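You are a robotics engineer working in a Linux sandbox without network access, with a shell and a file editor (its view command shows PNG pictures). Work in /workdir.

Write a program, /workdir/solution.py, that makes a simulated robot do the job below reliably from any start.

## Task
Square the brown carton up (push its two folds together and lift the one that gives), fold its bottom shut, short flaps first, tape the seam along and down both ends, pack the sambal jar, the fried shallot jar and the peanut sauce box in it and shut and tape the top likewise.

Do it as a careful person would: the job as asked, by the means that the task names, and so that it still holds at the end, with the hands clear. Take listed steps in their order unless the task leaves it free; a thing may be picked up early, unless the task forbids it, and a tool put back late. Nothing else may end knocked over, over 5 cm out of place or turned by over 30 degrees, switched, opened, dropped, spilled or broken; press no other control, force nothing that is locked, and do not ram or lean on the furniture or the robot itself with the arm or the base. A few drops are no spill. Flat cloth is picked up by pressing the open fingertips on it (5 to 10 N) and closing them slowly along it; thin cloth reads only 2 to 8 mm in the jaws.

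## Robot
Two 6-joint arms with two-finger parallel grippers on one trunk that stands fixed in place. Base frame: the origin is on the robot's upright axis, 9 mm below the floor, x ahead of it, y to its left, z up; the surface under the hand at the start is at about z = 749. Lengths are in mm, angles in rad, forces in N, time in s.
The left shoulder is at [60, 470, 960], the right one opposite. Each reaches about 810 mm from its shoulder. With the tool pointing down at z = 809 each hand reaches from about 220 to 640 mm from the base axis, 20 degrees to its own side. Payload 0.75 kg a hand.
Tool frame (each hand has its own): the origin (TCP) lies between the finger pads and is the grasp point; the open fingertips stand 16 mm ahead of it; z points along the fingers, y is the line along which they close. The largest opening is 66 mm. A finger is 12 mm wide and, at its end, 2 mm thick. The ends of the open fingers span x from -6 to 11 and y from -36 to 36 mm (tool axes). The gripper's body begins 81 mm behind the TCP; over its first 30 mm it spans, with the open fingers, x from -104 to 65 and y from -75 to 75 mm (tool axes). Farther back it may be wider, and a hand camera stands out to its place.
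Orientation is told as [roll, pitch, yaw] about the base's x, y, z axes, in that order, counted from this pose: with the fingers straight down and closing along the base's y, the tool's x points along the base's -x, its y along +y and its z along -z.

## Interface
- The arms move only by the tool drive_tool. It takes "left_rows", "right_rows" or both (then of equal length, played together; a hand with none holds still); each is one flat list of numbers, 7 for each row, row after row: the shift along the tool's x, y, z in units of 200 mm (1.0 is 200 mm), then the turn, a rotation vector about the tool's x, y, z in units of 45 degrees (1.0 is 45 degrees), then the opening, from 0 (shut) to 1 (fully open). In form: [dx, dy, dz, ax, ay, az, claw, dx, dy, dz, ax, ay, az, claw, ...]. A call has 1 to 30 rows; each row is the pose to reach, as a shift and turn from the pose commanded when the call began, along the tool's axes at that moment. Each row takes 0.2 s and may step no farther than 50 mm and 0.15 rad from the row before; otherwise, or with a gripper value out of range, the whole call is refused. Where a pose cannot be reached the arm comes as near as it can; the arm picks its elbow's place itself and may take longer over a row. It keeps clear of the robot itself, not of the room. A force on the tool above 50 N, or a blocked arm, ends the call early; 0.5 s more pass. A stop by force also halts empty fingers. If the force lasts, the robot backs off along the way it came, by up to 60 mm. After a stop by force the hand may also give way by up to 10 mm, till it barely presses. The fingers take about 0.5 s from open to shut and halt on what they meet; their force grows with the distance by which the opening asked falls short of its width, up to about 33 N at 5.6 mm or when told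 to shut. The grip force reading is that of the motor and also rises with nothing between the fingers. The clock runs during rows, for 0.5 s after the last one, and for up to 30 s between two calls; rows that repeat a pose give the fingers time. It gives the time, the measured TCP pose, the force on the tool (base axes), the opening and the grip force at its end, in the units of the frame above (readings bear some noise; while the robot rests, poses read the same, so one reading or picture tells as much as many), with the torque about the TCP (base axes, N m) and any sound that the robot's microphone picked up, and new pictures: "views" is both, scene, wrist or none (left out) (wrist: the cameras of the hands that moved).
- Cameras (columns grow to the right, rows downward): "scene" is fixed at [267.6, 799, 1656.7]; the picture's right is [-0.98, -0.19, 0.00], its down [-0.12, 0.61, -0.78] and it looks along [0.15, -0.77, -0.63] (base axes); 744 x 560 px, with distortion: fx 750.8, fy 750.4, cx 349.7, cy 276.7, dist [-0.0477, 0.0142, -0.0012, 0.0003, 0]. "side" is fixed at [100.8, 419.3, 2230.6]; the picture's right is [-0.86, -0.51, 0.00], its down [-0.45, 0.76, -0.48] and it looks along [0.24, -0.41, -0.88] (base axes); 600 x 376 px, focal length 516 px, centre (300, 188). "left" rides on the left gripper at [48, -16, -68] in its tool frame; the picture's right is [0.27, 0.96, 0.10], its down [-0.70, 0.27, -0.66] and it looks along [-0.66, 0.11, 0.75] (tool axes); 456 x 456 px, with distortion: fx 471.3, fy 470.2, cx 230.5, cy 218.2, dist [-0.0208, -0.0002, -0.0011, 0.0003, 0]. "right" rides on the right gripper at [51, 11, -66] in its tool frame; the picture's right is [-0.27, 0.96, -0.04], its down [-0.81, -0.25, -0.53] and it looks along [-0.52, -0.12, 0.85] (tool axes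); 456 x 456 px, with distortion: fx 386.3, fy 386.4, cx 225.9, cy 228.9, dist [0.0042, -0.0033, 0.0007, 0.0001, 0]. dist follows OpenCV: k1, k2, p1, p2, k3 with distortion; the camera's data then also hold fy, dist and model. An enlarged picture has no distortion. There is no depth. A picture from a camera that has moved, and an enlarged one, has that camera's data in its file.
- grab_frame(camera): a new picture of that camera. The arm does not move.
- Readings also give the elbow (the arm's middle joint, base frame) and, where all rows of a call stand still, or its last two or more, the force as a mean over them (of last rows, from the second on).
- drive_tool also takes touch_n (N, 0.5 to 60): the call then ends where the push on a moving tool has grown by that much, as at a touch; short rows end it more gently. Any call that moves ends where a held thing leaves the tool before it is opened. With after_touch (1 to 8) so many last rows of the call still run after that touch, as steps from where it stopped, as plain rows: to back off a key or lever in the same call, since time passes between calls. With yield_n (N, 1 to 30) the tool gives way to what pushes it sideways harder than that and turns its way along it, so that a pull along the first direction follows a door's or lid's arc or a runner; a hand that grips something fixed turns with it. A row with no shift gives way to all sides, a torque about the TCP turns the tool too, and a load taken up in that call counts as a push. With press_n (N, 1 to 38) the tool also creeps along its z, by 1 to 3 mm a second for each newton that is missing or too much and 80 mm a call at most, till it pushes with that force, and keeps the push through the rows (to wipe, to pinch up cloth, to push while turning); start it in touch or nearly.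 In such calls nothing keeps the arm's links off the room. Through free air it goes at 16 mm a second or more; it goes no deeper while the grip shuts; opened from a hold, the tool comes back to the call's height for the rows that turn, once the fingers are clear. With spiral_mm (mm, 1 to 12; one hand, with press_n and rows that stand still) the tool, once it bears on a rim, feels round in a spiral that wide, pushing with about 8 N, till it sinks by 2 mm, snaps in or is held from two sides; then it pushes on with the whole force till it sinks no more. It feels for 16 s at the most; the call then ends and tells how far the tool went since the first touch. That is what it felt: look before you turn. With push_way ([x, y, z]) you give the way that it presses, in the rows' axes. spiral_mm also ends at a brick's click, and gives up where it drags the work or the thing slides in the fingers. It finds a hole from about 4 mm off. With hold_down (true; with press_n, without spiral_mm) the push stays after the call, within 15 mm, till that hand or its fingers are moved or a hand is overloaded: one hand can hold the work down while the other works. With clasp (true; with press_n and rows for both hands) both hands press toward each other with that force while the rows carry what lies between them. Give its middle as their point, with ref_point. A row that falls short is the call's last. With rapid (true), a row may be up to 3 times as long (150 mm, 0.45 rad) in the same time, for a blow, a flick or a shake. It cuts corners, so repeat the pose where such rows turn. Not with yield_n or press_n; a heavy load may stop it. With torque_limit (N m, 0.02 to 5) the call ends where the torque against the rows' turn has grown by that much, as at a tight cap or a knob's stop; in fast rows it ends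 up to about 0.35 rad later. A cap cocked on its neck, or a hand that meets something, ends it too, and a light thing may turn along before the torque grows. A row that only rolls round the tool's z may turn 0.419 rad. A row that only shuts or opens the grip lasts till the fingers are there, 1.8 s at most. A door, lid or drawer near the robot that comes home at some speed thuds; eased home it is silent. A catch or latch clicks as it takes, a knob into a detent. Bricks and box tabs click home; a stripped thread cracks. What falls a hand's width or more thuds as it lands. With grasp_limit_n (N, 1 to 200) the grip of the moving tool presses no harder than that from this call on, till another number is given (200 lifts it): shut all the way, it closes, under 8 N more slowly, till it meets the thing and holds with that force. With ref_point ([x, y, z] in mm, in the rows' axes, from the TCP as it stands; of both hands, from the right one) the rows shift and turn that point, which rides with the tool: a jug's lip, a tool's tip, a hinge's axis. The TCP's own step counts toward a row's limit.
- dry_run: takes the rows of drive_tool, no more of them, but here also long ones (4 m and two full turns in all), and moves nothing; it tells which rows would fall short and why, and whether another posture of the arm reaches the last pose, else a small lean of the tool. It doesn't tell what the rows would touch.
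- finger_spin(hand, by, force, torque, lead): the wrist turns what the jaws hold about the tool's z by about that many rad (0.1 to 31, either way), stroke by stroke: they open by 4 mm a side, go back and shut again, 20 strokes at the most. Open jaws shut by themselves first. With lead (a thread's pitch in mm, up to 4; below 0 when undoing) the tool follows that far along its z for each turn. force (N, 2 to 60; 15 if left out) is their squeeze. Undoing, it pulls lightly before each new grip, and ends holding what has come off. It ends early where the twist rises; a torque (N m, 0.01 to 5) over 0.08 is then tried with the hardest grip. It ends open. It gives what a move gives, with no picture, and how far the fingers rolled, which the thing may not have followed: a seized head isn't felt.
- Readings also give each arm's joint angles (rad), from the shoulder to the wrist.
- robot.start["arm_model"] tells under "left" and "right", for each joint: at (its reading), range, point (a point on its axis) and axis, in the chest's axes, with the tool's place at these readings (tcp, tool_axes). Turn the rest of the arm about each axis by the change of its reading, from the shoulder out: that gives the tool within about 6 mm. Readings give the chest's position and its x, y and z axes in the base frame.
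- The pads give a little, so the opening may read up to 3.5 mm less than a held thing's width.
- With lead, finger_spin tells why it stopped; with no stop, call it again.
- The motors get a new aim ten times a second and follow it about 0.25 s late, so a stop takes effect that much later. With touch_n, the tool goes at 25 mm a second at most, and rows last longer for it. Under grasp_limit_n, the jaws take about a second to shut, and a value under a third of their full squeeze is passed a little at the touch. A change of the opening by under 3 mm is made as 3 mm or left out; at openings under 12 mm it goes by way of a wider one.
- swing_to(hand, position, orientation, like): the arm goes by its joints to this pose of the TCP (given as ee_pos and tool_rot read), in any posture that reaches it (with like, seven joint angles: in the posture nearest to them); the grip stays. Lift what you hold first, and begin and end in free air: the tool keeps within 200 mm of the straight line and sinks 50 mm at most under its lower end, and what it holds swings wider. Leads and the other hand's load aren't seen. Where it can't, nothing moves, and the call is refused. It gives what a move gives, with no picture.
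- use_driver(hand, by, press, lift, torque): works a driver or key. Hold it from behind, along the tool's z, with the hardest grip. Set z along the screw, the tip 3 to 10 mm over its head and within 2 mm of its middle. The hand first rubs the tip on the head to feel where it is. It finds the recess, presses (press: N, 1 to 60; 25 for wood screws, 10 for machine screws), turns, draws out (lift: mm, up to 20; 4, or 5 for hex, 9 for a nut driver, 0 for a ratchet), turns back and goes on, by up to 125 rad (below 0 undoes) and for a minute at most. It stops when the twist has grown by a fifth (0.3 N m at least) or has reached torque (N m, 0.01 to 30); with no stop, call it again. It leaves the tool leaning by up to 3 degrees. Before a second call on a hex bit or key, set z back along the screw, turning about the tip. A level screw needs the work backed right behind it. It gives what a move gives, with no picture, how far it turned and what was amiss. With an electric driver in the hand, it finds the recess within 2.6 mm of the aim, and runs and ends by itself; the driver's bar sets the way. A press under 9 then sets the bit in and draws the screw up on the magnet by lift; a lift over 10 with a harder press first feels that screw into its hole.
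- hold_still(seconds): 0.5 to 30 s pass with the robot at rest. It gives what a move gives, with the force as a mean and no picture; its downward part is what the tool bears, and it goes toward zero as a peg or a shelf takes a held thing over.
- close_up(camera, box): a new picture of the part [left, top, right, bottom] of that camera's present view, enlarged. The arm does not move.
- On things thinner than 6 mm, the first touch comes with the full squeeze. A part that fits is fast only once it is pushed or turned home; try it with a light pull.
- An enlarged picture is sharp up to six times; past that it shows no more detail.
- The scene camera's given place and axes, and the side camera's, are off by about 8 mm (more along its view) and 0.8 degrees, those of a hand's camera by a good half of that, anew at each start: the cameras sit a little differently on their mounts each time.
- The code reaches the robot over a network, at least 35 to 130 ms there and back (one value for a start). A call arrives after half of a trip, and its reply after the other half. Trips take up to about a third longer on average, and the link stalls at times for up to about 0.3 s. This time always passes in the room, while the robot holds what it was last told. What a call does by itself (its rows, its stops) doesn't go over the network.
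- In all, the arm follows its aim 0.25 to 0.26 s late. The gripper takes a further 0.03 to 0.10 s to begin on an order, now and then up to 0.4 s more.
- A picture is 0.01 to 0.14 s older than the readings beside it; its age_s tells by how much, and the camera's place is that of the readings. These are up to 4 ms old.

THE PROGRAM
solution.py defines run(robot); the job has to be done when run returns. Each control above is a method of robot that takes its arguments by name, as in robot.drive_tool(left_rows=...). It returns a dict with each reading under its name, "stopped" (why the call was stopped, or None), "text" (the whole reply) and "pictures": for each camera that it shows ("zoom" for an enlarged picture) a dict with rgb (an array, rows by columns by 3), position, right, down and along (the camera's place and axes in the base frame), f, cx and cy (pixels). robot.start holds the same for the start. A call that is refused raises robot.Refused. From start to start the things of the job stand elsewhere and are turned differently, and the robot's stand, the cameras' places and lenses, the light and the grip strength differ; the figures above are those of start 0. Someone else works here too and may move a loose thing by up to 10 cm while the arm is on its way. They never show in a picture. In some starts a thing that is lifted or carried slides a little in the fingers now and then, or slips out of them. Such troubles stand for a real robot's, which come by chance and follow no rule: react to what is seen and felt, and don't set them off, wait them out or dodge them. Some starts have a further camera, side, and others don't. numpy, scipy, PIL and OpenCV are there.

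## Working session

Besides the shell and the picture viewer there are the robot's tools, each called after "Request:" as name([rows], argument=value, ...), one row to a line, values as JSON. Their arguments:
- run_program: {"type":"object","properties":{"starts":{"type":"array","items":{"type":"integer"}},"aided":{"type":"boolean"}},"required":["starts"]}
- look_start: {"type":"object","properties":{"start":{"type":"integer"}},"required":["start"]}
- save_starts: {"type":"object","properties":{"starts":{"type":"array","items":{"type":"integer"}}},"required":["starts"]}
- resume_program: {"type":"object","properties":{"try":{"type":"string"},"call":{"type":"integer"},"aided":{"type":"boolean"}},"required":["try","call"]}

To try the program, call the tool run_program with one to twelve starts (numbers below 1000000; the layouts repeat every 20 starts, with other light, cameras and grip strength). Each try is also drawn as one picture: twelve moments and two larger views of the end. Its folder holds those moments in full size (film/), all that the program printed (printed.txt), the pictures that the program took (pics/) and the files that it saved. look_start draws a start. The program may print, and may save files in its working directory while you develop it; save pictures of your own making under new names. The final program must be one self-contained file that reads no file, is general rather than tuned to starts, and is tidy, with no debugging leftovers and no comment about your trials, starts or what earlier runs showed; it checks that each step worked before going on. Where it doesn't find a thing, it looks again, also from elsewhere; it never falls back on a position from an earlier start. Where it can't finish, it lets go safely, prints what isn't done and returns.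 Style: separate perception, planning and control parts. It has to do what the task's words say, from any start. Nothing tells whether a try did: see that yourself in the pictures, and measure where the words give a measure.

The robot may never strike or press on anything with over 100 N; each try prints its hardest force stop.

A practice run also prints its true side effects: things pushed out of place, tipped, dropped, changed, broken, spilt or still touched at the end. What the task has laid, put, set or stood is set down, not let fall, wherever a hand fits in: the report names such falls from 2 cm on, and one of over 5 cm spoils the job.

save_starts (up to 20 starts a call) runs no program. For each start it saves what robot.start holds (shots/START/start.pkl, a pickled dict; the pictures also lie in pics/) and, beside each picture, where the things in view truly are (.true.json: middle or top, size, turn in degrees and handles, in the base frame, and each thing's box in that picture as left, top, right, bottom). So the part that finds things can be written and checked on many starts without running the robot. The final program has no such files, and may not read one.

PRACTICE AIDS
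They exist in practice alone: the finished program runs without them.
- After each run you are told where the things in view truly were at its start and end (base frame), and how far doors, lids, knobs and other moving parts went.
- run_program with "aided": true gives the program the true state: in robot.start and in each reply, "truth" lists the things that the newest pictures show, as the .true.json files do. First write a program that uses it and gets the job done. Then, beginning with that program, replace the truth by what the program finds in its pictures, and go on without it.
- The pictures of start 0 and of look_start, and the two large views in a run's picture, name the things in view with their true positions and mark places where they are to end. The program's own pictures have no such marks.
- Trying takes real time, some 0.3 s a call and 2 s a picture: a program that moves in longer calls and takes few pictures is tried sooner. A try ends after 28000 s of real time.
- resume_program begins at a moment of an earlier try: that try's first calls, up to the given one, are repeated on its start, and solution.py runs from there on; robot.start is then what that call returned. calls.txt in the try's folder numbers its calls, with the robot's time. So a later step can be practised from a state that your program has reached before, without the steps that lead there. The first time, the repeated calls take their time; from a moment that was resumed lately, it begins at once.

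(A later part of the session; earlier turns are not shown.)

```bash
cd /workdir && cat src/h_plan.py src/j_job.py exp/stub.py
```

```text
# ======================================================================================
# Planning: where things go
# ======================================================================================

# Places (x, y, heading) for the carton at which both arms reach all that a step needs.
SQUARING, FOLDING, TAPING = (420, -45, rad(-85)), (420, 15, rad(-88)), (420, -55, rad(-64))
GUN_AT_EASE = (430, -590, rad(20))
REST = {hand: frame(TOOL_DOWN, (300, -640 * END[hand], 1060)) for hand in HANDS}


def station(place, z):
    return planar(*place[:2], z, place[2])


def work_zone(table):
    """Boxes round what the carton and the hands sweep low over the table."""
    spans = [(SQUARING, (-245, -125, 0), (250, 125, 200)), (SQUARING, (0, -35, 0), (385, 35, 200)),
             (FOLDING, (-165, -140, 0), (165, 125, 200)), (FOLDING, (-232, -78, 55), (232, 78, 200)),
             (FOLDING, (-230, -35, 0), (230, 35, 200)), (FOLDING, (-365, -32, 62), (365, 32, 200)),
             (TAPING, (-125, -90, 0), (125, 90, 200)), (TAPING, (-285, -30, 0), (285, 30, 200))]
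    return [Box.spanning(low, high, station(place, table)) for place, low, high in spans]


def room_round(box, boxes):
    """How far a box is from some others."""
    grid = np.meshgrid(*[np.linspace(-h, h, int(h / 12) + 2) for h in box.half])
    points = apply(box.pose, np.stack(grid, -1).reshape(-1, 3))
    return min(other.distance(points).min() for other in boxes)


def spots(scene, good, boxes, xs, ys):
    """Poses on the bare table for a good, each with the room that it has there."""
    boxes = boxes + scene.boxes("table", good.name)
    for x, y, yaw in itertools.product(xs, ys, (0,) if good.round else (0, np.pi / 2)):
        there = replace(good, pose=planar(x, y, scene.table, yaw))
        spheres = there.spheres()
        inside = (scene.bare(spheres[:, :3]) - spheres[:, 3]).min()
        if inside > 0:
            yield min(inside, room_round(there.box(), boxes)), there


def plan_parking(scene, arm):
    """For each good a place out of the work zone at which an arm reaches it straight from above."""
    zone, options = work_zone(scene.table), []
    for good in scene.goods.values():
        found = [(min(room_round(good.box(), zone), 32), good)]
        found += [(min(room, 30) - norm(there.pose[:3, 3] - good.pose[:3, 3]) / 200, there)
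                  for room, there in spots(scene, good, zone, range(280, 620, 16), range(120, 480, 16))]
        found = [(room, there) for room, there in found if 270 < norm(level(there.pose[:3, 3] - arm.shoulder)) < 550]
        options.append(sorted(found, key=lambda option: -option[0])[:160])
    if not all(options):
        raise Trouble("there is no room to set the goods aside")
    rooms = list(np.ix_(*[[room for room, _ in found] for found in options]))
    spheres = [np.array([there.spheres() for _, there in found]) for found in options]
    for i, j in itertools.combinations(range(len(options)), 2):
        a, b = spheres[i][:, None, :, None], spheres[j][None, :, None]
        between = (norm(a[..., :2] - b[..., :2]) - a[..., 3] - b[..., 3]).min((2, 3))
        between -= 0 if options[i][0][1].round and options[j][0][1].round else 15
        rooms.append(np.minimum(between, 32).reshape(np.broadcast_shapes(rooms[i].shape, rooms[j].shape)))
    worth = sum(-np.exp(-room / 5) for room in rooms)
    return [found[k][1] for found, k in zip(options, np.unravel_index(worth.argmax(), worth.shape))]


def plan_handover(scene, good):
    """A place between both arms for a good that only one of them reaches."""
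    found = list(spots(scene, good, [], range(330, 520, 16), range(-60, 130, 16)))
    if not found:
        raise Trouble(f"there is no room to pass the {good.name} on")
    return max(found, key=lambda spot: min(spot[0], 40) - norm(spot[1].pose[:2, 3] - (400, 20)) / 10)[1]


def plan_gun_aside(scene):
    """The nearest pose toward the right arm's side at which the gun is out of the work zone."""
    poses = [blend(scene.gun.pose, station(GUN_AT_EASE, scene.table), t) for t in (0, .4, .6, .8, 1)]
    zone = work_zone(scene.table)
    return max(poses, key=lambda pose: min(15, *(room_round(box, zone) for box in Gun(pose).boxes())))


def plan_drag(scene):
    """Poses of the flat carton's middle on its way to where it is squared up, turning it where there is room.

    It turns with the fingertips only while it slides, so a short way is drawn out into loops.
    """
    start, goal = scene.carton.base(scene.table), station(SQUARING, scene.table)
    middle, boxes = shift(BLANK.OFFSET * X), scene.boxes("table", "carton")
    distance, angle = gap(start @ middle, goal @ middle)
    loops = max(0, int(np.ceil((400 * angle - distance) / 110)))

    def way(lateness):
        return [frame(blend(start, goal, t ** lateness)[:3, :3],
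                      blend(start @ middle, goal @ middle, t)[:3, 3] + 18 * (along(np.pi * (2 * loops * t + .5)) - Y))
                for t in np.linspace(0, 1, 9 + 8 * loops)]

    def room(poses):
        return sum(min(20, room_round(Box(pose, vec(*BLANK.HALF, 10)), boxes)) for pose in poses)

    return max(map(way, (1, 3, .5)), key=room)


# ======================================================================================
# Planning: how the hands take hold and move
# ======================================================================================

@dataclass
class Reach:
    """Tool poses for one hand, how well its arm goes through them, and its posture at the first."""
    rating: float
    posture: np.ndarray
    poses: list


def best_reach(space, ways, room=20.):
    return max((Reach(*space.rate(poses, room), poses) for poses in ways), key=lambda reach: reach.rating)


def grasp_of(good, yaw, tilt):
    """Tool pose round a good's top, with the fingers swung by a tilt toward a direction of its frame."""
    depth = (14 if good.round else 19) * (1 - tilt / 6)
    return good.pose @ spin(2, yaw) @ tips_at(vec(5 * np.sin(tilt), 0, good.size[2] - depth), aim(lean(X, tilt), y=Y))


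def plan_grasp(space, good, tilt):
    """The way down to a good: from high above it, by just above it, to round it."""
    outward = heading(good.pose[:3, 3] - space.arm.shoulder) - heading(good.pose[:, 0])
    yaws = outward + rad([0, 30, -30, 60, -60, 90, -90, 135, -135]) if good.round else wrap(vec(0, np.pi) - outward) + outward
    grasps = [grasp_of(good, yaw, tilt) for yaw in sorted(yaws, key=lambda yaw: abs(yaw - outward))]
    return best_reach(space, [[shift(z * UP) @ grasp for z in (110, 42, 0)] for grasp in grasps], 15)


def plan_carry(space, good, there):
    """The ways down to a good and to a new place for it."""
    tilts = rad([0, 20, 40, 55])
    plans = [(plan_grasp(space, good, tilt), plan_grasp(space, there, tilt)) for tilt in tilts]
    return max(zip(plans, tilts), key=lambda plan: min(r.rating for r in plan[0]) * (1 - plan[1] / 2))[0]


def plan_packing(space, carton, good, slot):
    """The ways down to a good and into the carton, and the good as packed.

    The box stands across the middle (slot 0), a jar at each end (slots -1 and 1). The hand's
    wide parts stay over the side whose flap is bent open.
    """
    inner = Carton.HALF[0] - Carton.BOARD / 2
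    place = (slot * (inner - max(good.size[0] / 2, 28) - 5), -18) if slot else (0, -12)
    floor = 2 * Carton.BOARD - Carton.OUTER[2]
    there = replace(good, pose=carton.pose @ planar(*place, floor, heading(slot * X if slot else -Y)))
    plans = []
    for tilt in rad([15, 22, 30] if slot > 0 else [0]):
        grasp, inward = grasp_of(there, 0, tilt), -(slot or 1) * carton.pose[:3, 0]
        way = [shift(z * UP + d * inward) @ grasp for z, d in ((188, 22 if slot else 55), (90, 22), (55, 0), (0, 0))]
        plans.append((plan_grasp(space, good, tilt), best_reach(space, [way], 4)))
    return *max(plans, key=lambda plan: min(reach.rating for reach in plan)), there


def stop_pose(base, tilt, height=0.):
    """The left hand with its fingertips' edges at the flat carton's left fold."""
    R = aim(lean(X, tilt), x=-X)
    return base @ tips_at(vec(-114, 0, height) - 6 * R[:, 0], R)


def scoop_pose(base, place, height, toward):
    """The right hand, pointing in a direction, with its outer fingertip at a place along the flat carton."""
    R = aim(toward, x=-Y)
    return base @ tips_at(vec(place, 0, height) + OPENING / 2 * R[:, 1], R)


def turning_path(start, goal, roll, lift):
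    """Poses of the carton from one to another, lifted and rolled about its length by an angle on the way."""
    top = max(start[2, 3], goal[2, 3]) + lift
    raised = [shift((top - pose[2, 3]) * UP) @ pose for pose in (start, goal @ spin(0, -roll))]
    shares = np.linspace(0, 1, 3 + int(abs(roll) / .3))
    return [start, *[blend(*raised, t) @ spin(0, t * roll) for t in shares], goal]


def clasp_poses(hand, path, line, offset):
    """Tool poses that bring the open fingertips to a short wall of the carton, keep them there along its path, and leave.

    The fingertips lie along a line, at an offset from the wall's middle (both in the carton's
    frame). The hand rocks about that line, so that at either end it comes from a little above,
    or else from its own arm's side. From farther above it would slip.
    """
    inward = -END[hand] * X

    def rock(pose):
        toward = heading(pose[:3, :3] @ inward)
        aside = np.clip(wrap(END[hand] * rad(75) - toward), -.2, .2)
        wish = pose[:3, :3].T @ lean(along(toward + aside), rad(81))
        return np.arctan2(np.cross(inward, wish) @ line, inward @ wish)

    rocks = np.linspace(rock(path[0]), rock(path[-1]), len(path) - 2)
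    poses = [pose @ tips_at(offset - (Carton.OUTER[0] + 6 * abs(np.sin(r))) * inward, expm(r * line) @ aim(inward, y=line))
             for pose, r in zip(path, [rocks[0], *rocks, rocks[-1]])]
    come, leave = (END[hand] * pose[:3, 0] for pose in (path[0], path[-1]))
    return [shift(22 * come + 10 * UP) @ poses[0], *poses, shift(12 * leave) @ poses[-1], shift(35 * leave + 50 * UP) @ poses[-1]]


def plan_clasp(spaces, start, goal, rolls, lift, holds):
    """Each hand's reach for carrying the carton between both, with the best of some rolls and holds (line, offset)."""
    plans = []
    for roll, (line, offset) in itertools.product(rolls, holds):
        path = turning_path(start, goal, roll, lift)
        plans.append({h: best_reach(spaces[h], [clasp_poses(h, path, way, offset) for way in (line, -line)], 8) for h in HANDS})
    return max(plans, key=lambda plan: min(reach.rating for reach in plan.values()))


def straddle_pose(carton, hand, place, roll, opening):
    """A hand with its lower fingertip over a short flap and its upper finger outside the far long flap.

    place is that fingertip's distance from the carton's middle and its height over the long flaps' hinges.
    """
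    end, pitch = END[hand], rad(32)
    across = np.cos(roll) * Y + np.sin(roll) * vec(-end * np.sin(pitch), 0, np.cos(pitch))
    lower = vec(end * place[0], 28, Carton.HINGE[1] + place[1])
    return carton.pose @ tips_at(lower + across * (opening / 2 + 1), aim(lean(-end * X, np.pi / 2 - pitch), y=end * across))


def on_short_flap(angle, lever):
    """The place of a fingertip on a short flap's outer face."""
    return 100 - lever * np.sin(angle) + 5 * np.cos(angle), -3.8 + lever * np.cos(angle) + 5 * np.sin(angle)


def flap_poses(carton, side, angles, point, R):
    """Tool poses (axes R in the carton's frame) with the fingertips at a point of a flap's frame as it turns."""
    return [tips_at(apply(carton.flap(side, angle), point), carton.pose[:3, :3] @ R) for angle in angles]


def astride_pose(carton, height):
    """The left hand with one fingertip on each long flap."""
    return carton.pose @ tips_at(vec(-55, 0, 53.6 + height), aim(lean(X, rad(30)), x=-X))


def steadying_pose(carton, height):
    """The left hand on the shut carton's far edge, beside the gun's way."""
    return carton.pose @ tips_at(vec(-70, 58 + height / 2, 53.6 + height),
                                 aim(lean(along(rad(-50)), rad(60)), x=-UP)) @ spin(2, rad(270))


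def taping_pose(carton, place, height, pitch):
    """Tool pose that hangs the gun over the seam, with its roller's axis at a place along the carton and a height."""
    R = np.c_[-UP, X, -Y] @ spin(2, -pitch)[:3, :3]
    return carton.pose @ frame(R, vec(place, 0, height) - R @ Gun.ROLLER)


def gun_lift(gun, table, ease):
    """Poses of the gun from lying to hanging from its handle.

    Lifted flat it would tip in the fingers, so it is first slid toward where the arm is at
    ease, and stood up on its roll's rim.
    """
    spot = blend(gun.pose, station(GUN_AT_EASE, table), ease)

    def rolled(angle, height=2.):
        return shift(height * UP) @ spot @ about(Gun.ROLL + Gun.ROLL_RADIUS * Y, -rad(angle) * X)

    return [gun.pose, *map(rolled, (0, 20, 40, 60)), rolled(80, 60), rolled(90, 170) @ about(Gun.GRASP[:3, 3], rad(60) * UP)]


def plan_gun_lift(space, gun, table):
    """The way down to the gun and on with it until it hangs."""
    reaches = []
    for ease in (0, .35, .7, 1):
        poses = [pose @ Gun.GRASP for pose in gun_lift(gun, table, ease)]
        reaches.append(best_reach(space, [[shift(70 * UP) @ poses[0], *poses]], 15))
    return max(reaches, key=lambda reach: min(reach.rating, .6))

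# ======================================================================================
# The job
# ======================================================================================

class Job:
    def __init__(self, rig, eyes):
        self.rig, self.eyes, self.scene = rig, eyes, eyes.scene
        self.skills = Skills(rig, eyes)

    def set_goods_aside(self):
        scene, skills = self.scene, self.skills
        places = plan_parking(scene, self.rig.arms["left"])
        shoulder = self.rig.arms["left"].shoulder
        for there in sorted(places, key=lambda g: (not g.round, norm(scene.goods[g.name].pose[:3, 3] - shoulder))):
            name = there.name
            if there is scene.goods[name]:
                continue
            reaches = plan_carry(skills.space("left", name), scene.goods[name], there)
            if min(reach.rating for reach in reaches) < .15:
                between = plan_handover(scene, scene.goods[name])
                self.eyes.rest("left")
                skills.carry("right", name, *plan_carry(skills.space("right", name), scene.goods[name], between), between)
                self.eyes.rest("right")
                reaches = plan_carry(skills.space("left", name), scene.goods[name], there)
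            skills.carry("left", name, *reaches, there)
        self.eyes.rest("left")

    def set_gun_aside(self):
        self.scene.gun_home = self.scene.gun.pose
        goal = plan_gun_aside(self.scene)
        if gap(goal, self.scene.gun.pose)[0] > 1:
            self.skills.slide_gun(goal)

    def fetch_carton(self):
        for _ in range(3):
            distance, angle = gap(self.scene.carton.base(0), station(SQUARING, 0))
            if distance < 25 and angle < rad(10):
                return
            self.skills.drag_carton()
            self.eyes.find_carton()

    def square_up(self):
        self.skills.square_carton()
        self.eyes.find_carton()

    def turn_bottom_up(self):
        self.skills.clasp_carton(station(FOLDING, self.scene.table + Carton.RIM), [-np.pi / 2], 40, [(UP, 10 * Y)])
        self.eyes.find_carton()

    def fold(self):
        self.skills.fold_flaps()
        self.eyes.find_carton()

    def to_taping(self):
        empty = not self.scene.packed
        self.skills.clasp_carton(station(TAPING, self.scene.carton.pose[2, 3]), [0], 15 * empty, [(Y, (5 if empty else 20) * UP)], 8 if empty else 11)
        self.eyes.find_carton()

    def tape(self):
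        self.skills.tape_seam()
        self.eyes.find_carton()

    def turn_upright(self):
        goal = station(FOLDING, self.scene.table + Carton.OUTER[2]) @ spin(0, np.pi)
        self.skills.clasp_carton(goal, [np.pi, -np.pi], 40, [(Y, -15 * UP)])
        self.scene.carton = self.scene.carton.turned_over()
        self.eyes.find_carton()

    def open_up(self):
        self.skills.open_near_flap()
        self.eyes.find_carton()

    def pack(self):
        scene = self.scene
        self.eyes.rest("right")
        for good, slot in zip(sorted(scene.goods.values(), key=lambda g: g.round), (0, 1, -1)):
            self.skills.carry("left", good.name, *plan_packing(self.skills.space("left", good.name, opening=56), scene.carton, good, slot))
            scene.packed.append(good.name)
            self.eyes.find_carton()

    def put_gun_back(self):
        if gap(self.scene.gun_home, self.scene.gun.pose)[0] > 25:
            self.skills.clasp_carton(station(FOLDING, self.scene.carton.pose[2, 3]), [0], 0, [(Y, 20 * UP)], 11)
            self.skills.slide_gun(self.scene.gun_home)
        for hand in HANDS:
            self.eyes.rest(hand)

    def steps(self):
        return [self.set_goods_aside, self.set_gun_aside, self.fetch_carton, self.square_up, self.turn_bottom_up,
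                self.fold, self.to_taping, self.tape, self.turn_upright, self.open_up, self.pack, self.fold,
                self.to_taping, self.tape, self.put_gun_back]
UNKNOWN=[Box.spanning((150,-1200,0),(1500,900,850)),Box.spanning((620,-800,0),(1500,400,1040)),Box.spanning((700,-1200,0),(1500,900,2040))]
EDGES=[(385,290),(430,350),(400,230),(560,210),(430,320),(420,260),(375,330),(400,340),(335,350),(340,380),(410,280),(520,265),(340,280),(540,390),(455,280),(430,230),(485,200),(400,220),(390,270),(560,340)]
class Bare:
    def __init__(s,e): s.e=e
    def __call__(s,p): return np.minimum(s.e[0]-p[...,1],p[...,0]-s.e[1]+(280-p[...,1])*.1)
class TrueEyes:
    def __init__(s,rig,tap):
        s.rig,s.tap=rig,tap; s.cams=cams=Cameras(rig,tap.start); s.scene=Scene(740,UNKNOWN)
        for h in HANDS: rig.restart(h)
        for h in HANDS: s.rest(h)
        s.peek(); T=tap.truth; table=T['sambal jar']['foot_top_z'][0]
        s.tb=tb=true_carton(tap).base(table)@shift(70,0,0)
        views=[cams.enlarge(c,tb[:3,3],260) for c in cams.wide]
        for h in HANDS:
            vp=viewpoints(cams,Space(rig,h,UNKNOWN),tb[:3,3],(330,560),60,steepest=-.55)
            for q in most_varied(vp,7,rig.drives[h].goal):
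                try: travel(rig,h,q,UNKNOWN); views.append(cams.take(h,6))
                except Trouble as e: print('skip',e)
            s.rest(h)
        pose,good=calibrate(cams,views,tb); print('calibrated',len(good),len(views),'blank err',pose[:3,3]-tb[:3,3])
        s.off=shift(pose[:3,3]-tb[:3,3]); s.scene.table=pose[2,3]
        keep('calib',(views,cams,tb)); V=[cams.take(c) for c in cams.wide]
        for h,pts in(('left',((380,290),(480,60))),('right',((430,-620),(520,-300)))):
            for p in pts: V+=s.look(h,vec(*p,table),-UP,560)
            s.rest(h)
        s.note('survey',V)
        sys.path.insert(0,'/workdir/tmp'); from lay import truth
        k=min(range(20),key=lambda k:norm(vec(*truth(k)['sambal jar']['centre'][:2])-T['sambal jar']['centre'][:2])); s.scene.bare=Bare(EDGES[k]); s.scene.fixtures=[]
        if 'carton leaflet' in T: t=T['carton leaflet']; s.scene.fixtures.append(Box(planar(*t['centre'],rad(t['yaw'])),vec(*t['size'])/2))
        if 'checked tea towel' in T: t=T['checked tea towel']; (x,y),(a,b),an=cv2.minAreaRect(np.float32(t['corners']+t['own_corners'])[:,:2].copy()); s.scene.fixtures.append(Box(planar(x,y,table,rad(an)),vec(a/2,b/2,75)))
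        s.find_carton(); s.check_gun()
        for n in GOODS: s.check_good(n)
    def look(s,h,target,ray,d):
        try: travel(s.rig,h,viewpoint(s.cams,Space(s.rig,h,s.scene.boxes()),target,ray,d),s.scene.boxes())
        except Trouble as e: print('no view',e); return []
        s.rig.open(h,66); return [s.cams.take(h)]
    def note(s,kind,V,*more):
        keep(f'see{s.tap.n:03}_{kind}',dict(views=V,scene=s.scene,off=s.off,truth=s.tap.truth,true=true_carton(s.tap),more=more,n=s.tap.n))
    def peek(s):
        for c in s.cams.wide: s.tap.grab_frame(camera=c)
    def rest(s,h): travel(s.rig,h,s.rig.arms[h].joints(REST[h]),s.scene.boxes())
    def check_good(s,n,hand=None):
        if hand: s.note('good',[s.cams.take(hand)],n)
        t=s.tap.truth[n]; g=s.scene.goods[n]=Good(n,s.off@planar(*t['centre'][:2],t['foot_top_z'][0],rad(t['yaw'])*('box' in n)),vec(*t['size']),'jar' in n) if n not in s.scene.goods else \
            replace(s.scene.goods[n],pose=s.off@planar(*t['centre'][:2],t['foot_top_z'][0],(lambda y:y+wrap(rad(t['yaw'])-y,np.pi)*('box' in n))(heading(s.scene.goods[n].pose[:,0]))))
        return g
    def check_gun(s):
        t=s.tap.truth['red tape gun']
        if s.scene.gun: s.note('gun',[s.cams.take('right')]); t=s.tap.truth['red tape gun']
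        s.scene.gun=Gun(s.off@planar(*t['centre'][:2],t['foot_top_z'][0],rad(t['yaw']))); return s.scene.gun
    def gun_in_hand(s): return Gun.GRASP
    def check_carton(s): s.note('check',[s.cams.take(h) for h in HANDS if s.rig.drives[h].held is None and norm(s.rig.tips(h)-s.scene.carton.pose[:3,3])<330])
    def find_carton(s):
        if s.scene.carton:
            c=s.scene.carton.bounds().pose[:3,3]; V=[]
            for h in HANDS: V+=s.look(h,c,lean(along(END[h]*rad(72)),rad(42)),430)
            if 'side' in s.cams.wide: V.append(s.cams.enlarge('side',c,230))
            s.note('carton',V)
        else: s.look('right',s.tb[:3,3],-UP,500)
        K=true_carton(s.tap)
        if K is None: s.tap.grab_frame(camera='scene'); K=true_carton(s.tap)
        K.pose=s.off@K.pose; b=K.base(s.scene.table)
        s.scene.carton=Carton.lying(b,K.skew) if K.pose[2,2]<.7 else Carton(b@shift(0,0,50 if K.pose[2,3]-b[2,3]<80 else Carton.RIM),K.flaps,K.skew)
def run(robot):
    if RESUME:
        tap=Tap(robot); job,i,tap.n,T=fetch('/workdir/runs/'+RESUME,tap); tap.truth={**T,**{k:dict(t,n=tap.n) for k,t in tap.truth.items()}}; job.rig.reading=robot.start; job.rig.sounds=''
    else:
        tap=Tap(robot); rig=Rig(tap); job=Job(rig,TrueEyes(rig,tap)); i=0
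    tap.rig=job.rig
    for i,step in list(enumerate(job.steps()))[i:STOP]:
        keep(f'state{tap.n}',(job,i,tap.n,tap.truth)); t0=time.time(); n0=tap.n
        try: step()
        except Exception as e:
            print(f'{n0}-{tap.n} {step.__name__} FAILED',repr(e),[(f.name,f.lineno) for f in traceback.extract_tb(e.__traceback__)[1:]],cstate(tap)); keep('fail',(job,i,tap.n,tap.truth)); job.eyes.peek(); return
        print(f'{n0}-{tap.n} {step.__name__} {time.time()-t0:.0f}s',cstate(tap),things(tap) if i in(0,1,7,10,13,14) else '')
```

```bash
cd /workdir && cat src/i_skills.py src/dev.py
```

```text
# ======================================================================================
# Control: the skills
# ======================================================================================

class Skills:
    """What the hands do to the things. Each skill begins and ends with empty hands in free air."""

    def __init__(self, rig, eyes):
        self.rig, self.eyes, self.scene = rig, eyes, eyes.scene

    def space(self, hand, *but, opening=OPENING):
        """What a hand has to keep clear of while it works on some things."""
        other = OTHER[hand]
        return Space(self.rig, hand, self.scene.boxes(*but), self.rig.arms[other].joints(REST[other]), opening)

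    def begin(self, hand, reach, opening=None, but=(), speed=220.):
        """Bring a hand to the first pose of a reach."""
        if reach.rating <= 0:
            raise Trouble(f"the {hand} hand cannot reach its work")
        if opening is not None:
            self.rig.open(hand, opening)
        travel(self.rig, hand, reach.posture, self.scene.boxes(*but), speed)

    def begin_at_carton(self, hand, poses, opening):
        self.begin(hand, best_reach(self.space(hand, "carton", *self.scene.packed, opening=opening), [poses]), opening)

    # ---- The goods

    def carry(self, hand, name, pick, put, there):
        """Take a good by one reach and set it down by another."""
        rig = self.rig
        if put.rating <= 0:
            raise Trouble(f"the {name} cannot be set down where it should")
        planned = self.scene.goods[name].pose
        self.begin(hand, pick, OPENING)
        rig.move({hand: pick.poses[1]}, settle=True)
        good = self.eyes.check_good(name, hand)
        above, hover, grasp = (good.pose @ inv(planned) @ pose for pose in pick.poses)
        rig.move({hand: [hover, grasp]}, 50)
        width = rig.grip(hand, 20 if good.round else 15)
        if not .6 * good.size[1] < width < good.size[1] + 8:
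            raise Trouble(f"the fingers missed the {name}")
        rig.take(hand, good.spheres(), .2, good.box().pose[:3, 3])
        rig.move({hand: above})
        rig.check_hold(hand, width)
        self.begin(hand, put, but=[name], speed=160)
        rig.settle(hand)
        rig.move({hand: [*put.poses[1:-1], shift(14 * UP) @ put.poses[-1]]}, 90)
        rig.check_hold(hand, width)
        rig.move({hand: put.poses[-1]}, 30, push={hand: -4 * UP})
        rig.release(hand, min(width + 14, OPENING))
        self.scene.goods[name] = replace(good, pose=there.pose)
        rig.move({hand: put.poses[-2::-1]}, 120)

    # ---- The flat carton

    def drag_carton(self):
        """Slide the flat carton under the fingertips to where it is squared up."""
        rig, way = self.rig, plan_drag(self.scene)
        holds = [tips_at(vec(0, 0, 10 + 6 * np.sin(tilt)), aim(lean(Y, tilt), y=side * X))
                 for tilt in rad([0, 14]) for side in (-1, 1)]
        reach = best_reach(self.space("right", "carton"),
                           [[shift(40 * UP) @ way[0] @ hold, *[pose @ hold for pose in way]] for hold in holds], 8)
        self.begin("right", reach, OPENING)
        rig.settle("right")
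        self.eyes.check_carton()
        rig.move({"right": reach.poses[1]}, 40)
        rig.press({"right": -8 * UP})
        rig.move({"right": reach.poses[2:]}, 70)
        self.scene.carton = Carton.lying(station(SQUARING, self.scene.table), self.scene.carton.skew)
        rig.relax("right")
        rig.move_by("right", 70 * UP)

    def square_carton(self):
        """Push the folds together, lift the right one and lay the tube over till its creases keep it square."""
        rig, base = self.rig, self.scene.carton.base(self.scene.table)
        length = base[:3, 0]

        def low(place, height):
            return scoop_pose(base, place, height, lean(-X, rad(45)))

        def swung(angle, toward, rise=2.6):
            return scoop_pose(base, hinge + 140 * np.cos(rad(angle)), rise + 140 * np.sin(rad(angle)), toward)

        stop = [stop_pose(base, rad(tilt)) for tilt in (24, 32, 42, 50, 50)]
        self.begin_at_carton("left", [shift(40 * UP) @ stop[0]], OPENING)
        self.begin_at_carton("right", [low(262, 40)], OPENING)
        rig.settle(*HANDS)
        self.eyes.check_carton()
        rig.move({"left": stop[0], "right": low(262, 1.4)}, 40)
        rig.press({"left": -10 * UP, "right": -5 * UP})
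        base = shift(np.clip(rig.lag("right")[2], -4, 4) * UP) @ base
        rig.move({"right": low(262, 16)}, 40, push={"right": 0 * UP})
        rig.move({"right": low(252, 7.5)}, 40, settle=True)
        rig.move({"right": low(234, 7.5)}, 30)
        hinge = 94 + rig.lag("right") @ length
        for angle, force in ((3, 10), (6, 14), (12, 13), (20, 9), (32, 5)):
            rig.move({"right": swung(angle, lean(-X, rad(45)))}, 40, push={"right": -force * length})
        for (angle, force, tilt), pose in zip(((50, 3, 35), (70, 2, 22), (85, 2, 12), (98, 2, 5)), stop[1:]):
            rig.move({"left": pose, "right": swung(angle, lean(-X, rad(tilt)))}, 50,
                     push={"left": -4 * UP, "right": -force * length})
        rig.move({"right": swung(98, -UP)}, 50, push={"right": -2 * length - 10 * UP})
        rig.relax("left")
        rig.move_by("left", 150 * UP - 130 * length)
        over = [swung(angle, lean(Y, rad(15)), 6) for angle in np.linspace(100, 133, 6)]
        rig.move({"right": over[1:]}, 50, push={"right": -length - 4 * UP})
        rig.wait(12)
        rig.move({"right": over[::-1]}, 50, push={"right": -2 * UP})
        rig.move({"right": swung(96, lean(Y, rad(15)), 26)}, 50, push={"right": 0 * UP})
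        rig.move_by("right", 50 * UP)
        self.scene.carton = Carton.lying(self.scene.carton.base(self.scene.table), 0.)

    # ---- The squared carton

    def clasp_carton(self, goal, rolls, lift, holds, force=8.):
        """Take the carton by its short walls between both hands and set it down at a pose."""
        rig, start = self.rig, self.scene.carton.pose
        spaces = {h: self.space(h, "carton", *self.scene.packed, opening=60) for h in HANDS}
        plan = plan_clasp(spaces, start, goal, rolls, lift, holds)

        def part(index):
            return {h: plan[h].poses[index] for h in HANDS}

        def squeeze(pose):
            return {h: -force * END[h] * pose[:3, 0] for h in HANDS}

        for hand in HANDS:
            self.begin(hand, plan[hand], 60)
        rig.settle(*HANDS)
        self.eyes.check_carton()
        rig.move(part(1), 40)
        rig.press(squeeze(start))
        rig.move(part(2), 60)
        rig.move(part(slice(3, -3)), 80, push=squeeze(goal))
        rig.move(part(-3), 50)
        self.scene.carton = replace(self.scene.carton, pose=goal)
        rig.relax(*HANDS)
        rig.move(part(slice(-2, None)), 60)

    def fold_flaps(self):
        """Fold the upper short flaps in and the long ones over them, and hold those down till their creases set.

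        Short flaps that are let go spring up and block the long ones. So each hand holds one
        down with a finger while its other finger brings the far long flap over it.
        """
        rig, carton = self.rig, self.scene.carton
        length = carton.pose[:3, 0]

        def straddle(hand, keys):
            return [straddle_pose(carton, hand, place, rad(roll), opening) for place, roll, opening in keys]

        def both(keys, inward, down):
            rig.move({h: straddle(h, keys) for h in HANDS}, 40, opening=keys[-1][2],
                     push={h: -END[h] * inward * length - down * UP for h in HANDS})

        def short(*arc):
            return [(on_short_flap(rad(angle), lever), 12, OPENING) for angle, lever in arc]

        def withdraw(hand):
            rig.move({hand: straddle(hand, [(held, 78, 60)])}, 40, opening=60, push={hand: -5 * UP})
            rig.move({hand: straddle(hand, [((84, 8), 78, 60)])}, 30, push={hand: 0 * UP})
            rig.move({hand: straddle(hand, [((135, 22), 78, 60), ((150, 90), 60, 60)])}, 80)

        def lay_flat(hand, side, first, offset, toward):
            angles = np.linspace(first, np.pi / 2, int((np.pi / 2 - first) / .3) + 2)
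            clear = 22 + 30 * max(0, -np.sin(first))
            ways = []
            for R in (aim(toward, x=-UP), aim(toward, x=UP)):
                near = flap_poses(carton, side, [first], (clear, offset, 56), R)[0]
                ways.append([near @ shift(-45 * UP), near, *flap_poses(carton, side, angles, (6, offset, 50), R)])
            reach = best_reach(self.space(hand, "carton", *self.scene.packed, opening=0), ways)
            self.begin(hand, reach, 0)
            rig.settle(hand)
            rig.move({hand: reach.poses[1:3]}, 60)
            for pose, angle in zip(reach.poses[3:], angles[1:]):
                rig.move({hand: pose}, 60, push={hand: -3 * carton.flap(side, angle)[:3, 0]})
            rig.press({hand: -11 * UP})

        held, first = (74, -4), [((135, 40), 12, OPENING)]
        for hand in HANDS:
            self.begin_at_carton(hand, straddle(hand, first + [(held, 12, OPENING), (held, 78, 42)]), OPENING)
        rig.settle(*HANDS)
        self.eyes.check_carton()
        both(short((0, 45)), 0, 0)
        both(short((20, 45)), 3.5, 1)
        both(short((35, 43), (50, 40)), 3, 3.5)
        both(short((65, 36), (80, 30), (100, 26)), -1, 9)
        both([(held, 43, OPENING)], 0, 10)
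        both([(held, 66, 56)], 0, 11)
        both([(held, 78, 42)], 0, 11)
        near_flap = carton.flaps[UPPER, NEAR]
        carton.flaps[UPPER] = rad(90), rad(52), rad(90), near_flap
        rig.press({"right": -14 * UP})
        withdraw("left")
        lay_flat("left", NEAR, near_flap, 0, lean(along(rad(45)), rad(42)))
        carton.flaps[UPPER, NEAR] = rad(90)
        withdraw("right")
        carton.flaps[UPPER, FAR] = rad(30)
        lay_flat("right", FAR, rad(30), -45, lean(along(rad(190)), rad(42)))
        rig.wait(12)
        rig.move({h: flap_poses(carton, side, rad([75, 60, 45]), (8, offset, 50), inv(carton.pose)[:3, :3] @ rig.goal(h)[:3, :3])
                  for h, side, offset in (("left", NEAR, 0), ("right", FAR, -45))}, 40, push={h: 0 * UP for h in HANDS})
        rig.move({h: shift(50 * UP + 40 * END[h] * length) @ rig.goal(h) for h in HANDS})
        carton.flaps[UPPER] = rad([88, 52, 88, 52])

    def open_near_flap(self):
        """Bend the near long flap outward to let a hand in, holding the carton by the far one."""
        rig, carton = self.rig, self.scene.carton
        pinch = flap_poses(carton, FAR, [carton.flaps[UPPER, FAR]], (0, 15, 26), aim(lean(X, rad(20)), y=Y))[0]
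        first, R = carton.flaps[UPPER, NEAR], aim(lean(-X, rad(35)), y=-Y)
        angles = np.linspace(first, rad(-100), 7)
        outside = shift(-OPENING / 2 * carton.pose[:3, 1])
        inside, *arc = (outside @ pose for pose in flap_poses(carton, NEAR, [first], (-20, 5, 55), R)
                        + flap_poses(carton, NEAR, angles, (-3, 5, 55), R))
        self.begin_at_carton("left", [shift(75 * UP) @ pinch, pinch], 50)
        self.begin_at_carton("right", [shift(45 * UP) @ inside, *arc], OPENING)
        rig.settle(*HANDS)
        self.eyes.check_carton()
        rig.move({"left": pinch, "right": inside}, 70)
        rig.grip("left")
        rig.move({"left": pinch, "right": arc[0]}, 50, push={"left": -6 * UP})
        for pose, angle in zip(arc[1:], angles[1:]):
            force = 3.5 * carton.flap(NEAR, angle)[:3, 0]
            rig.move({"left": pinch, "right": pose}, 50, push={"left": -6 * UP - level(force), "right": force})
        rig.wait(10)
        rig.move({"left": [pinch] * 4, "right": arc[-2:-6:-1]}, 50, push={"left": -3 * UP, "right": 0 * UP})
        rig.release("left", 50)
        rig.move({h: shift(80 * UP) @ rig.goal(h) for h in HANDS})
        carton.flaps[UPPER, NEAR] = rad(-58)

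    # ---- The tape gun

    def grip_gun(self, reach):
        """Shut the right hand on the gun's handle, by a reach that was planned for the gun as last seen."""
        self.begin("right", reach, 44)
        self.rig.settle("right")
        grasp = self.eyes.check_gun().pose @ Gun.GRASP
        self.rig.move({"right": [shift(50 * UP) @ grasp, grasp]}, 50)
        width = self.rig.grip("right")
        if not 15 < width < 28:
            raise Trouble("the fingers missed the gun's handle")
        return width

    def leave_gun(self, pose):
        self.rig.release("right", 44)
        self.scene.gun = Gun(pose)
        self.rig.move_by("right", 80 * UP)

    def slide_gun(self, goal):
        """Slide the gun over the table to a pose."""
        way = [blend(self.scene.gun.pose, goal, t) @ Gun.GRASP for t in np.linspace(0, 1, 5)]
        self.grip_gun(best_reach(self.space("right", "gun", opening=44), [[shift(70 * UP) @ way[0], *way]]))
        self.rig.move({"right": way[1:]}, 80)
        self.leave_gun(goal)

    def take_gun(self):
        """Pick the gun up till it hangs from the right hand; gives the tool poses that it went through."""
        rig, scene = self.rig, self.scene
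        lift = plan_gun_lift(self.space("right", "gun", opening=44), scene.gun, scene.table)
        width = self.grip_gun(lift)
        gun, scene.gun = scene.gun, None
        rig.take("right", gun.spheres(), Gun.MASS, apply(gun.pose, Gun.BALANCE), apply(gun.pose, Gun.ROLLER))
        rig.move({"right": lift.poses[2:]}, 90)
        rig.check_hold("right", width)
        return lift.poses[1:]

    def tape_seam(self):
        """Tape up the right end, along the seam and down the left end, cut the tape and lay the gun down again."""
        rig, scene, carton = self.rig, self.scene, self.scene.carton
        length = carton.pose[:3, 0]
        wall, top = Carton.OUTER[[0, 2]] + Gun.ROLLER_RADIUS
        lift = self.take_gun()
        hanging, grasp = rig.drives["right"].goal, self.eyes.gun_in_hand()

        def poses(*keys):
            return [taping_pose(carton, place, height, rad(pitch)) @ grasp for place, height, pitch in keys]

        def hop(*keys):
            """The roller would catch in the notch at a corner, so it goes round through the air."""
            rig.relax("right")
            rig.move({"right": poses(*keys)}, 70, settle=True)

        def lay(keys, toward, force):
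            """Roll on from key to key. Where no tape is heard to come off the roll, press harder a little farther on."""
            before, onward, urge = rig.sounds.count("rip"), unit((keys[1] - keys[0]) * [1, 1, 0]), 0
            rig.move({"right": poses(keys[0])}, 30)
            for laid, key in enumerate(keys):
                while rig.sounds.count("rip") - before <= laid:
                    rig.move({"right": poses(key + 3 * urge * onward)}, 30, push={"right": (force + .7 * urge) * toward})
                    if urge == 4 or rig.sounds.count("rip") - before > laid:
                        break
                    urge += 1

        rising = np.linspace((wall, 2, -4), (wall, 39, -4), 3)
        seam = np.linspace((90, top, -4), (-92, top, -10), 10)
        falling = np.linspace((-wall, 44, -60), (-wall, 10, -60), 3)
        self.begin_at_carton("left", [astride_pose(carton, 55), astride_pose(carton, 0)], OPENING)
        rig.settle("left")
        self.eyes.check_carton()
        rig.move({"left": astride_pose(carton, 0)}, 40, push={"left": -14 * UP})
        carton.flaps[UPPER] = np.pi / 2
        way = poses(rising[0] + 28 * X, seam[0], seam[-1], *falling)
        self.begin("right", best_reach(self.space("right", "carton", *scene.packed, opening=22), [way]), speed=150)
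        rig.settle("right")
        lay(rising, -length, 4)
        hop((wall + 3, top, -4), (wall - 5, top + 12, -4), seam[0] + 11 * Y)
        lay(seam[:5], -UP, 7)
        rig.move({"left": astride_pose(carton, 12)}, 30, push={"left": 0 * UP})
        rig.move_by("left", 60 * UP - 40 * length)
        self.begin_at_carton("left", [steadying_pose(carton, 33), steadying_pose(carton, 0)], 0)
        rig.settle("left")
        rig.move({"left": steadying_pose(carton, 0)}, 40)
        rig.press({"left": -12 * UP})
        lay(seam[5:], -UP, 7)
        hop(seam[-1] + 13 * Y, (-105, top + 15, -55), (-wall - 10, top + 6, -60), falling[0] - 10 * X)
        lay(falling, length, 4)
        cuts = rig.sounds.count("snap")
        for pitch in (-48, -41, -34, -27, -20):
            rig.move({"right": poses((*falling[-1, :2], pitch))}, 30, push={"right": 4 * length})
            if rig.sounds.count("snap") > cuts:
                break
        rig.move({"right": poses((-wall - 12, 10, -35))}, 30, push={"right": 0 * UP})
        rig.move({"right": poses((-wall - 30, 130, -25))})
        rig.relax("left")
        rig.move({"left": steadying_pose(carton, 70)})
        travel(rig, "right", hanging, scene.boxes(), 150)
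        rig.move({"right": [pose @ inv(Gun.GRASP) @ grasp for pose in lift[::-1]]}, 80)
        self.leave_gun(lift[0] @ inv(Gun.GRASP))

# ---------------- development helpers ----------------
import pickle, time, sys, os, builtins, traceback, io
np.set_printoptions(precision=1, suppress=True, linewidth=200)
def print(*a,f='log.txt'):
    for name in {f,'trace.txt'}:
        with open(name,'a') as o: builtins.print(*a,file=o)
def ints(v): return '('+','.join(str(int(round(x))) for x in v)+')'
class Tap:
    """wraps the robot: counts calls, keeps the truth"""
    def __init__(s,robot,n=0):
        s._r=robot; s.n=n; s.truth={}; s.start=robot.start; s.Refused=robot.Refused; s.rig=None; s._note(robot.start)
    def _note(s,r):
        for t in r.get('truth',[]): s.truth[t['name']]=dict(t,n=s.n)
        odd=[l for l in r['text'].split('\n') if not l.startswith(('left_','right_','chest','time','stops so far','taken')) and 'joints allow' not in l and 'times; it has' not in l and not l.startswith('heard: rip') and l]
        if odd: print('  !!',s.n,odd)
    def __getattr__(s,name):
        f=getattr(s._r,name)
        def call(**kw):
            s.n+=1; r=f(**kw); s._note(r)
            if s.rig and name in('drive_tool','hold_still'):
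                s.rig.reading=r; st=[x for x in traceback.extract_stack() if x.name in SKILLS][-1:]
                o=f'[{s.n}] '+''.join(f'{x.name[:6]}:{x.lineno} ' for x in st)+cstate(s)
                for h in HANDS:
                    if h+'_rows' in kw: o+=f" |{h[0]} e{ints(s.rig.lag(h))} p{ints(s.rig.drives[h].push)} o{s.rig.opening(h):.0f}"
                if s.rig.drives['right'].held is not None and len(s.rig.drives['right'].held)>5: o+=gstate(s)
                print(o,r.get('heard') or '',f='trace.txt')
            return r
        return call
SKILLS=[n for n in vars(Skills) if n not in('begin','begin_at_carton','space')]
def fresh(tap): return {k[13:]:t for k,t in tap.truth.items() if k.startswith('brown carton') and t['n']==tap.n}
def true_carton(tap):
    """Carton with z toward its top; None if too little is in view"""
    T=fresh(tap); A={k[13:]:t for k,t in tap.truth.items() if k.startswith('brown carton')}
    ws=sorted([(t['n'],rad(90-(180-t['now'] if k=='back wall' else t['now']))) for k,t in A.items() if k.endswith('wall')]); sk=ws[-1][1] if ws else rad(88)
    sn,cs=np.sin(sk),np.cos(sk)
    loc={'front':(0,71.8),'back':(140*sn,70-140*cs-1.8),'left':(-100+70*sn-1.8*cs,70-70*cs-1.8*sn),'right':(100+70*sn+1.8*cs,70-70*cs+1.8*sn)}; P,Q=[],[]
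    for k,t in T.items():
        w=k.split()
        if k=='': P.append((0,71.8,0)); Q.append(t['centre'])
        elif w[-1]=='wall': P.append((*loc[w[0]],0)); Q.append(t['centre'])
        elif w[-1]=='flap': P.append((*loc[w[0]],(48 if w[0] in('front','back') else 44.2)*(1 if w[1]=='top' else -1))); Q.append(t['pivot'])
    P,Q=np.array(P,float),np.array(Q,float)
    if len(P)<3 or np.linalg.svd(P-P.mean(0))[1][1]<15:
        c=T.get('')
        return Carton.lying(planar(*c['centre'][:2],c['centre'][2]-1.8,rad(c['yaw'])),sk) if c and c['centre'][2]-c['foot_top_z'][0]<5 else None
    R=Rotation.align_vectors(Q-Q.mean(0),P-P.mean(0))[0].as_matrix()
    fl=rad([[A.get(f'{s} {e} flap',{'now':0})['now'] for s in('right','front','left','back')] for e in('top','bottom')])
    K=Carton(frame(R,Q.mean(0)-R@P.mean(0)),fl)
    if R[2,2]<.7: K=K.turned_over(); K.skew=sk
    return K
def cstate(tap):
    K=true_carton(tap)
    if K is None: return 'C?'
    return f'C{ints(K.pose[:3,3])} y{deg(heading(K.pose[:,0])):.0f} t{deg(np.arccos(np.clip(K.pose[2,2],-1,1))):.0f} s{deg(K.skew):.0f} f{ints(deg(K.flaps[0]))}'
def true_gun_in_hand(tap):
    g=tap.truth.get('red tape gun')
    if not g or g['n']!=tap.n: return None
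    G=tap.rig.tool('right')@inv(Gun.GRASP); c=apply(inv(G),g['centre']); d=c-apply(inv(G),g['handles'][0])
    a=heading(d)-heading((93,18.5)); b=-np.arctan2(d[2],93)
    return shift(c)@spin(2,a)@spin(1,b)@shift(0,0,-29),deg([a,b])
def gstate(tap):
    K=true_carton(tap); D=true_gun_in_hand(tap); G=tap.rig.tool('right')@inv(Gun.GRASP); V=inv(K.pose) if K else np.eye(4)
    return f' rigid{ints(apply(V@G,Gun.ROLLER))}'+(f' true{ints(apply(V@G@D[0],Gun.ROLLER))} tw{ints(D[1])}' if D else '')
def save_view(v,name,points=(),scale=1):
    im=v.rgb[...,::-1].copy()
    if len(points): im[v.room==0]=im[v.room==0]*.7+np.array([60,0,0])
    if scale!=1: im=cv2.resize(im,None,fx=scale,fy=scale,interpolation=cv2.INTER_CUBIC)
    for P,col in zip(points,((255,0,0),(0,255,0),(0,0,255))):
        for a in (v.project(P)+.5)*scale-.5:
            if np.abs(a).max()<5000: cv2.circle(im,tuple(np.round(a).astype(int)),1,col,-1)
    cv2.imwrite(name+'.png',im)
class Pk(pickle.Pickler):
    def persistent_id(s,o):
        if isinstance(o,type) and globals().get(o.__name__) is o and o.__module__==Rig.__module__: return o.__name__
        if isinstance(o,Tap): return '*robot'
class Un(pickle.Unpickler):
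    def persistent_load(s,p): return s.robot if p=='*robot' else globals()[p]
def keep(name,obj):
    with open(name+'.pkl','wb') as f: Pk(f).dump(obj)
def fetch(path,robot=None):
    u=Un(open(path,'rb')); u.robot=robot; return u.load()
GOODS=('fried shallot jar','sambal jar','peanut sauce box')
def things(tap):
    return ' '.join(f"{n.split()[-2][:4]}{ints(t['centre'])}t{t['tilt']}" for n,t in tap.truth.items() if n in GOODS+('red tape gun',))
def _vget(s): return {k:v for k,v in vars(s).items() if k not in('colour','room','cache')}|{'clear':np.packbits(s.room>0,1)}
def _vset(s,d):
    clear=np.unpackbits(d.pop('clear'),1)[:,:d['rgb'].shape[1]]; T=d['told']
    View.__init__(s,dict(rgb=d['rgb'],f=1,cx=1,cy=1,right=T[:3,0],down=T[:3,1],along=T[:3,2],position=T[:3,3]),d['camera']); vars(s).update(d); s.set_clear(clear)
View.__getstate__=_vget; View.__setstate__=_vset
```

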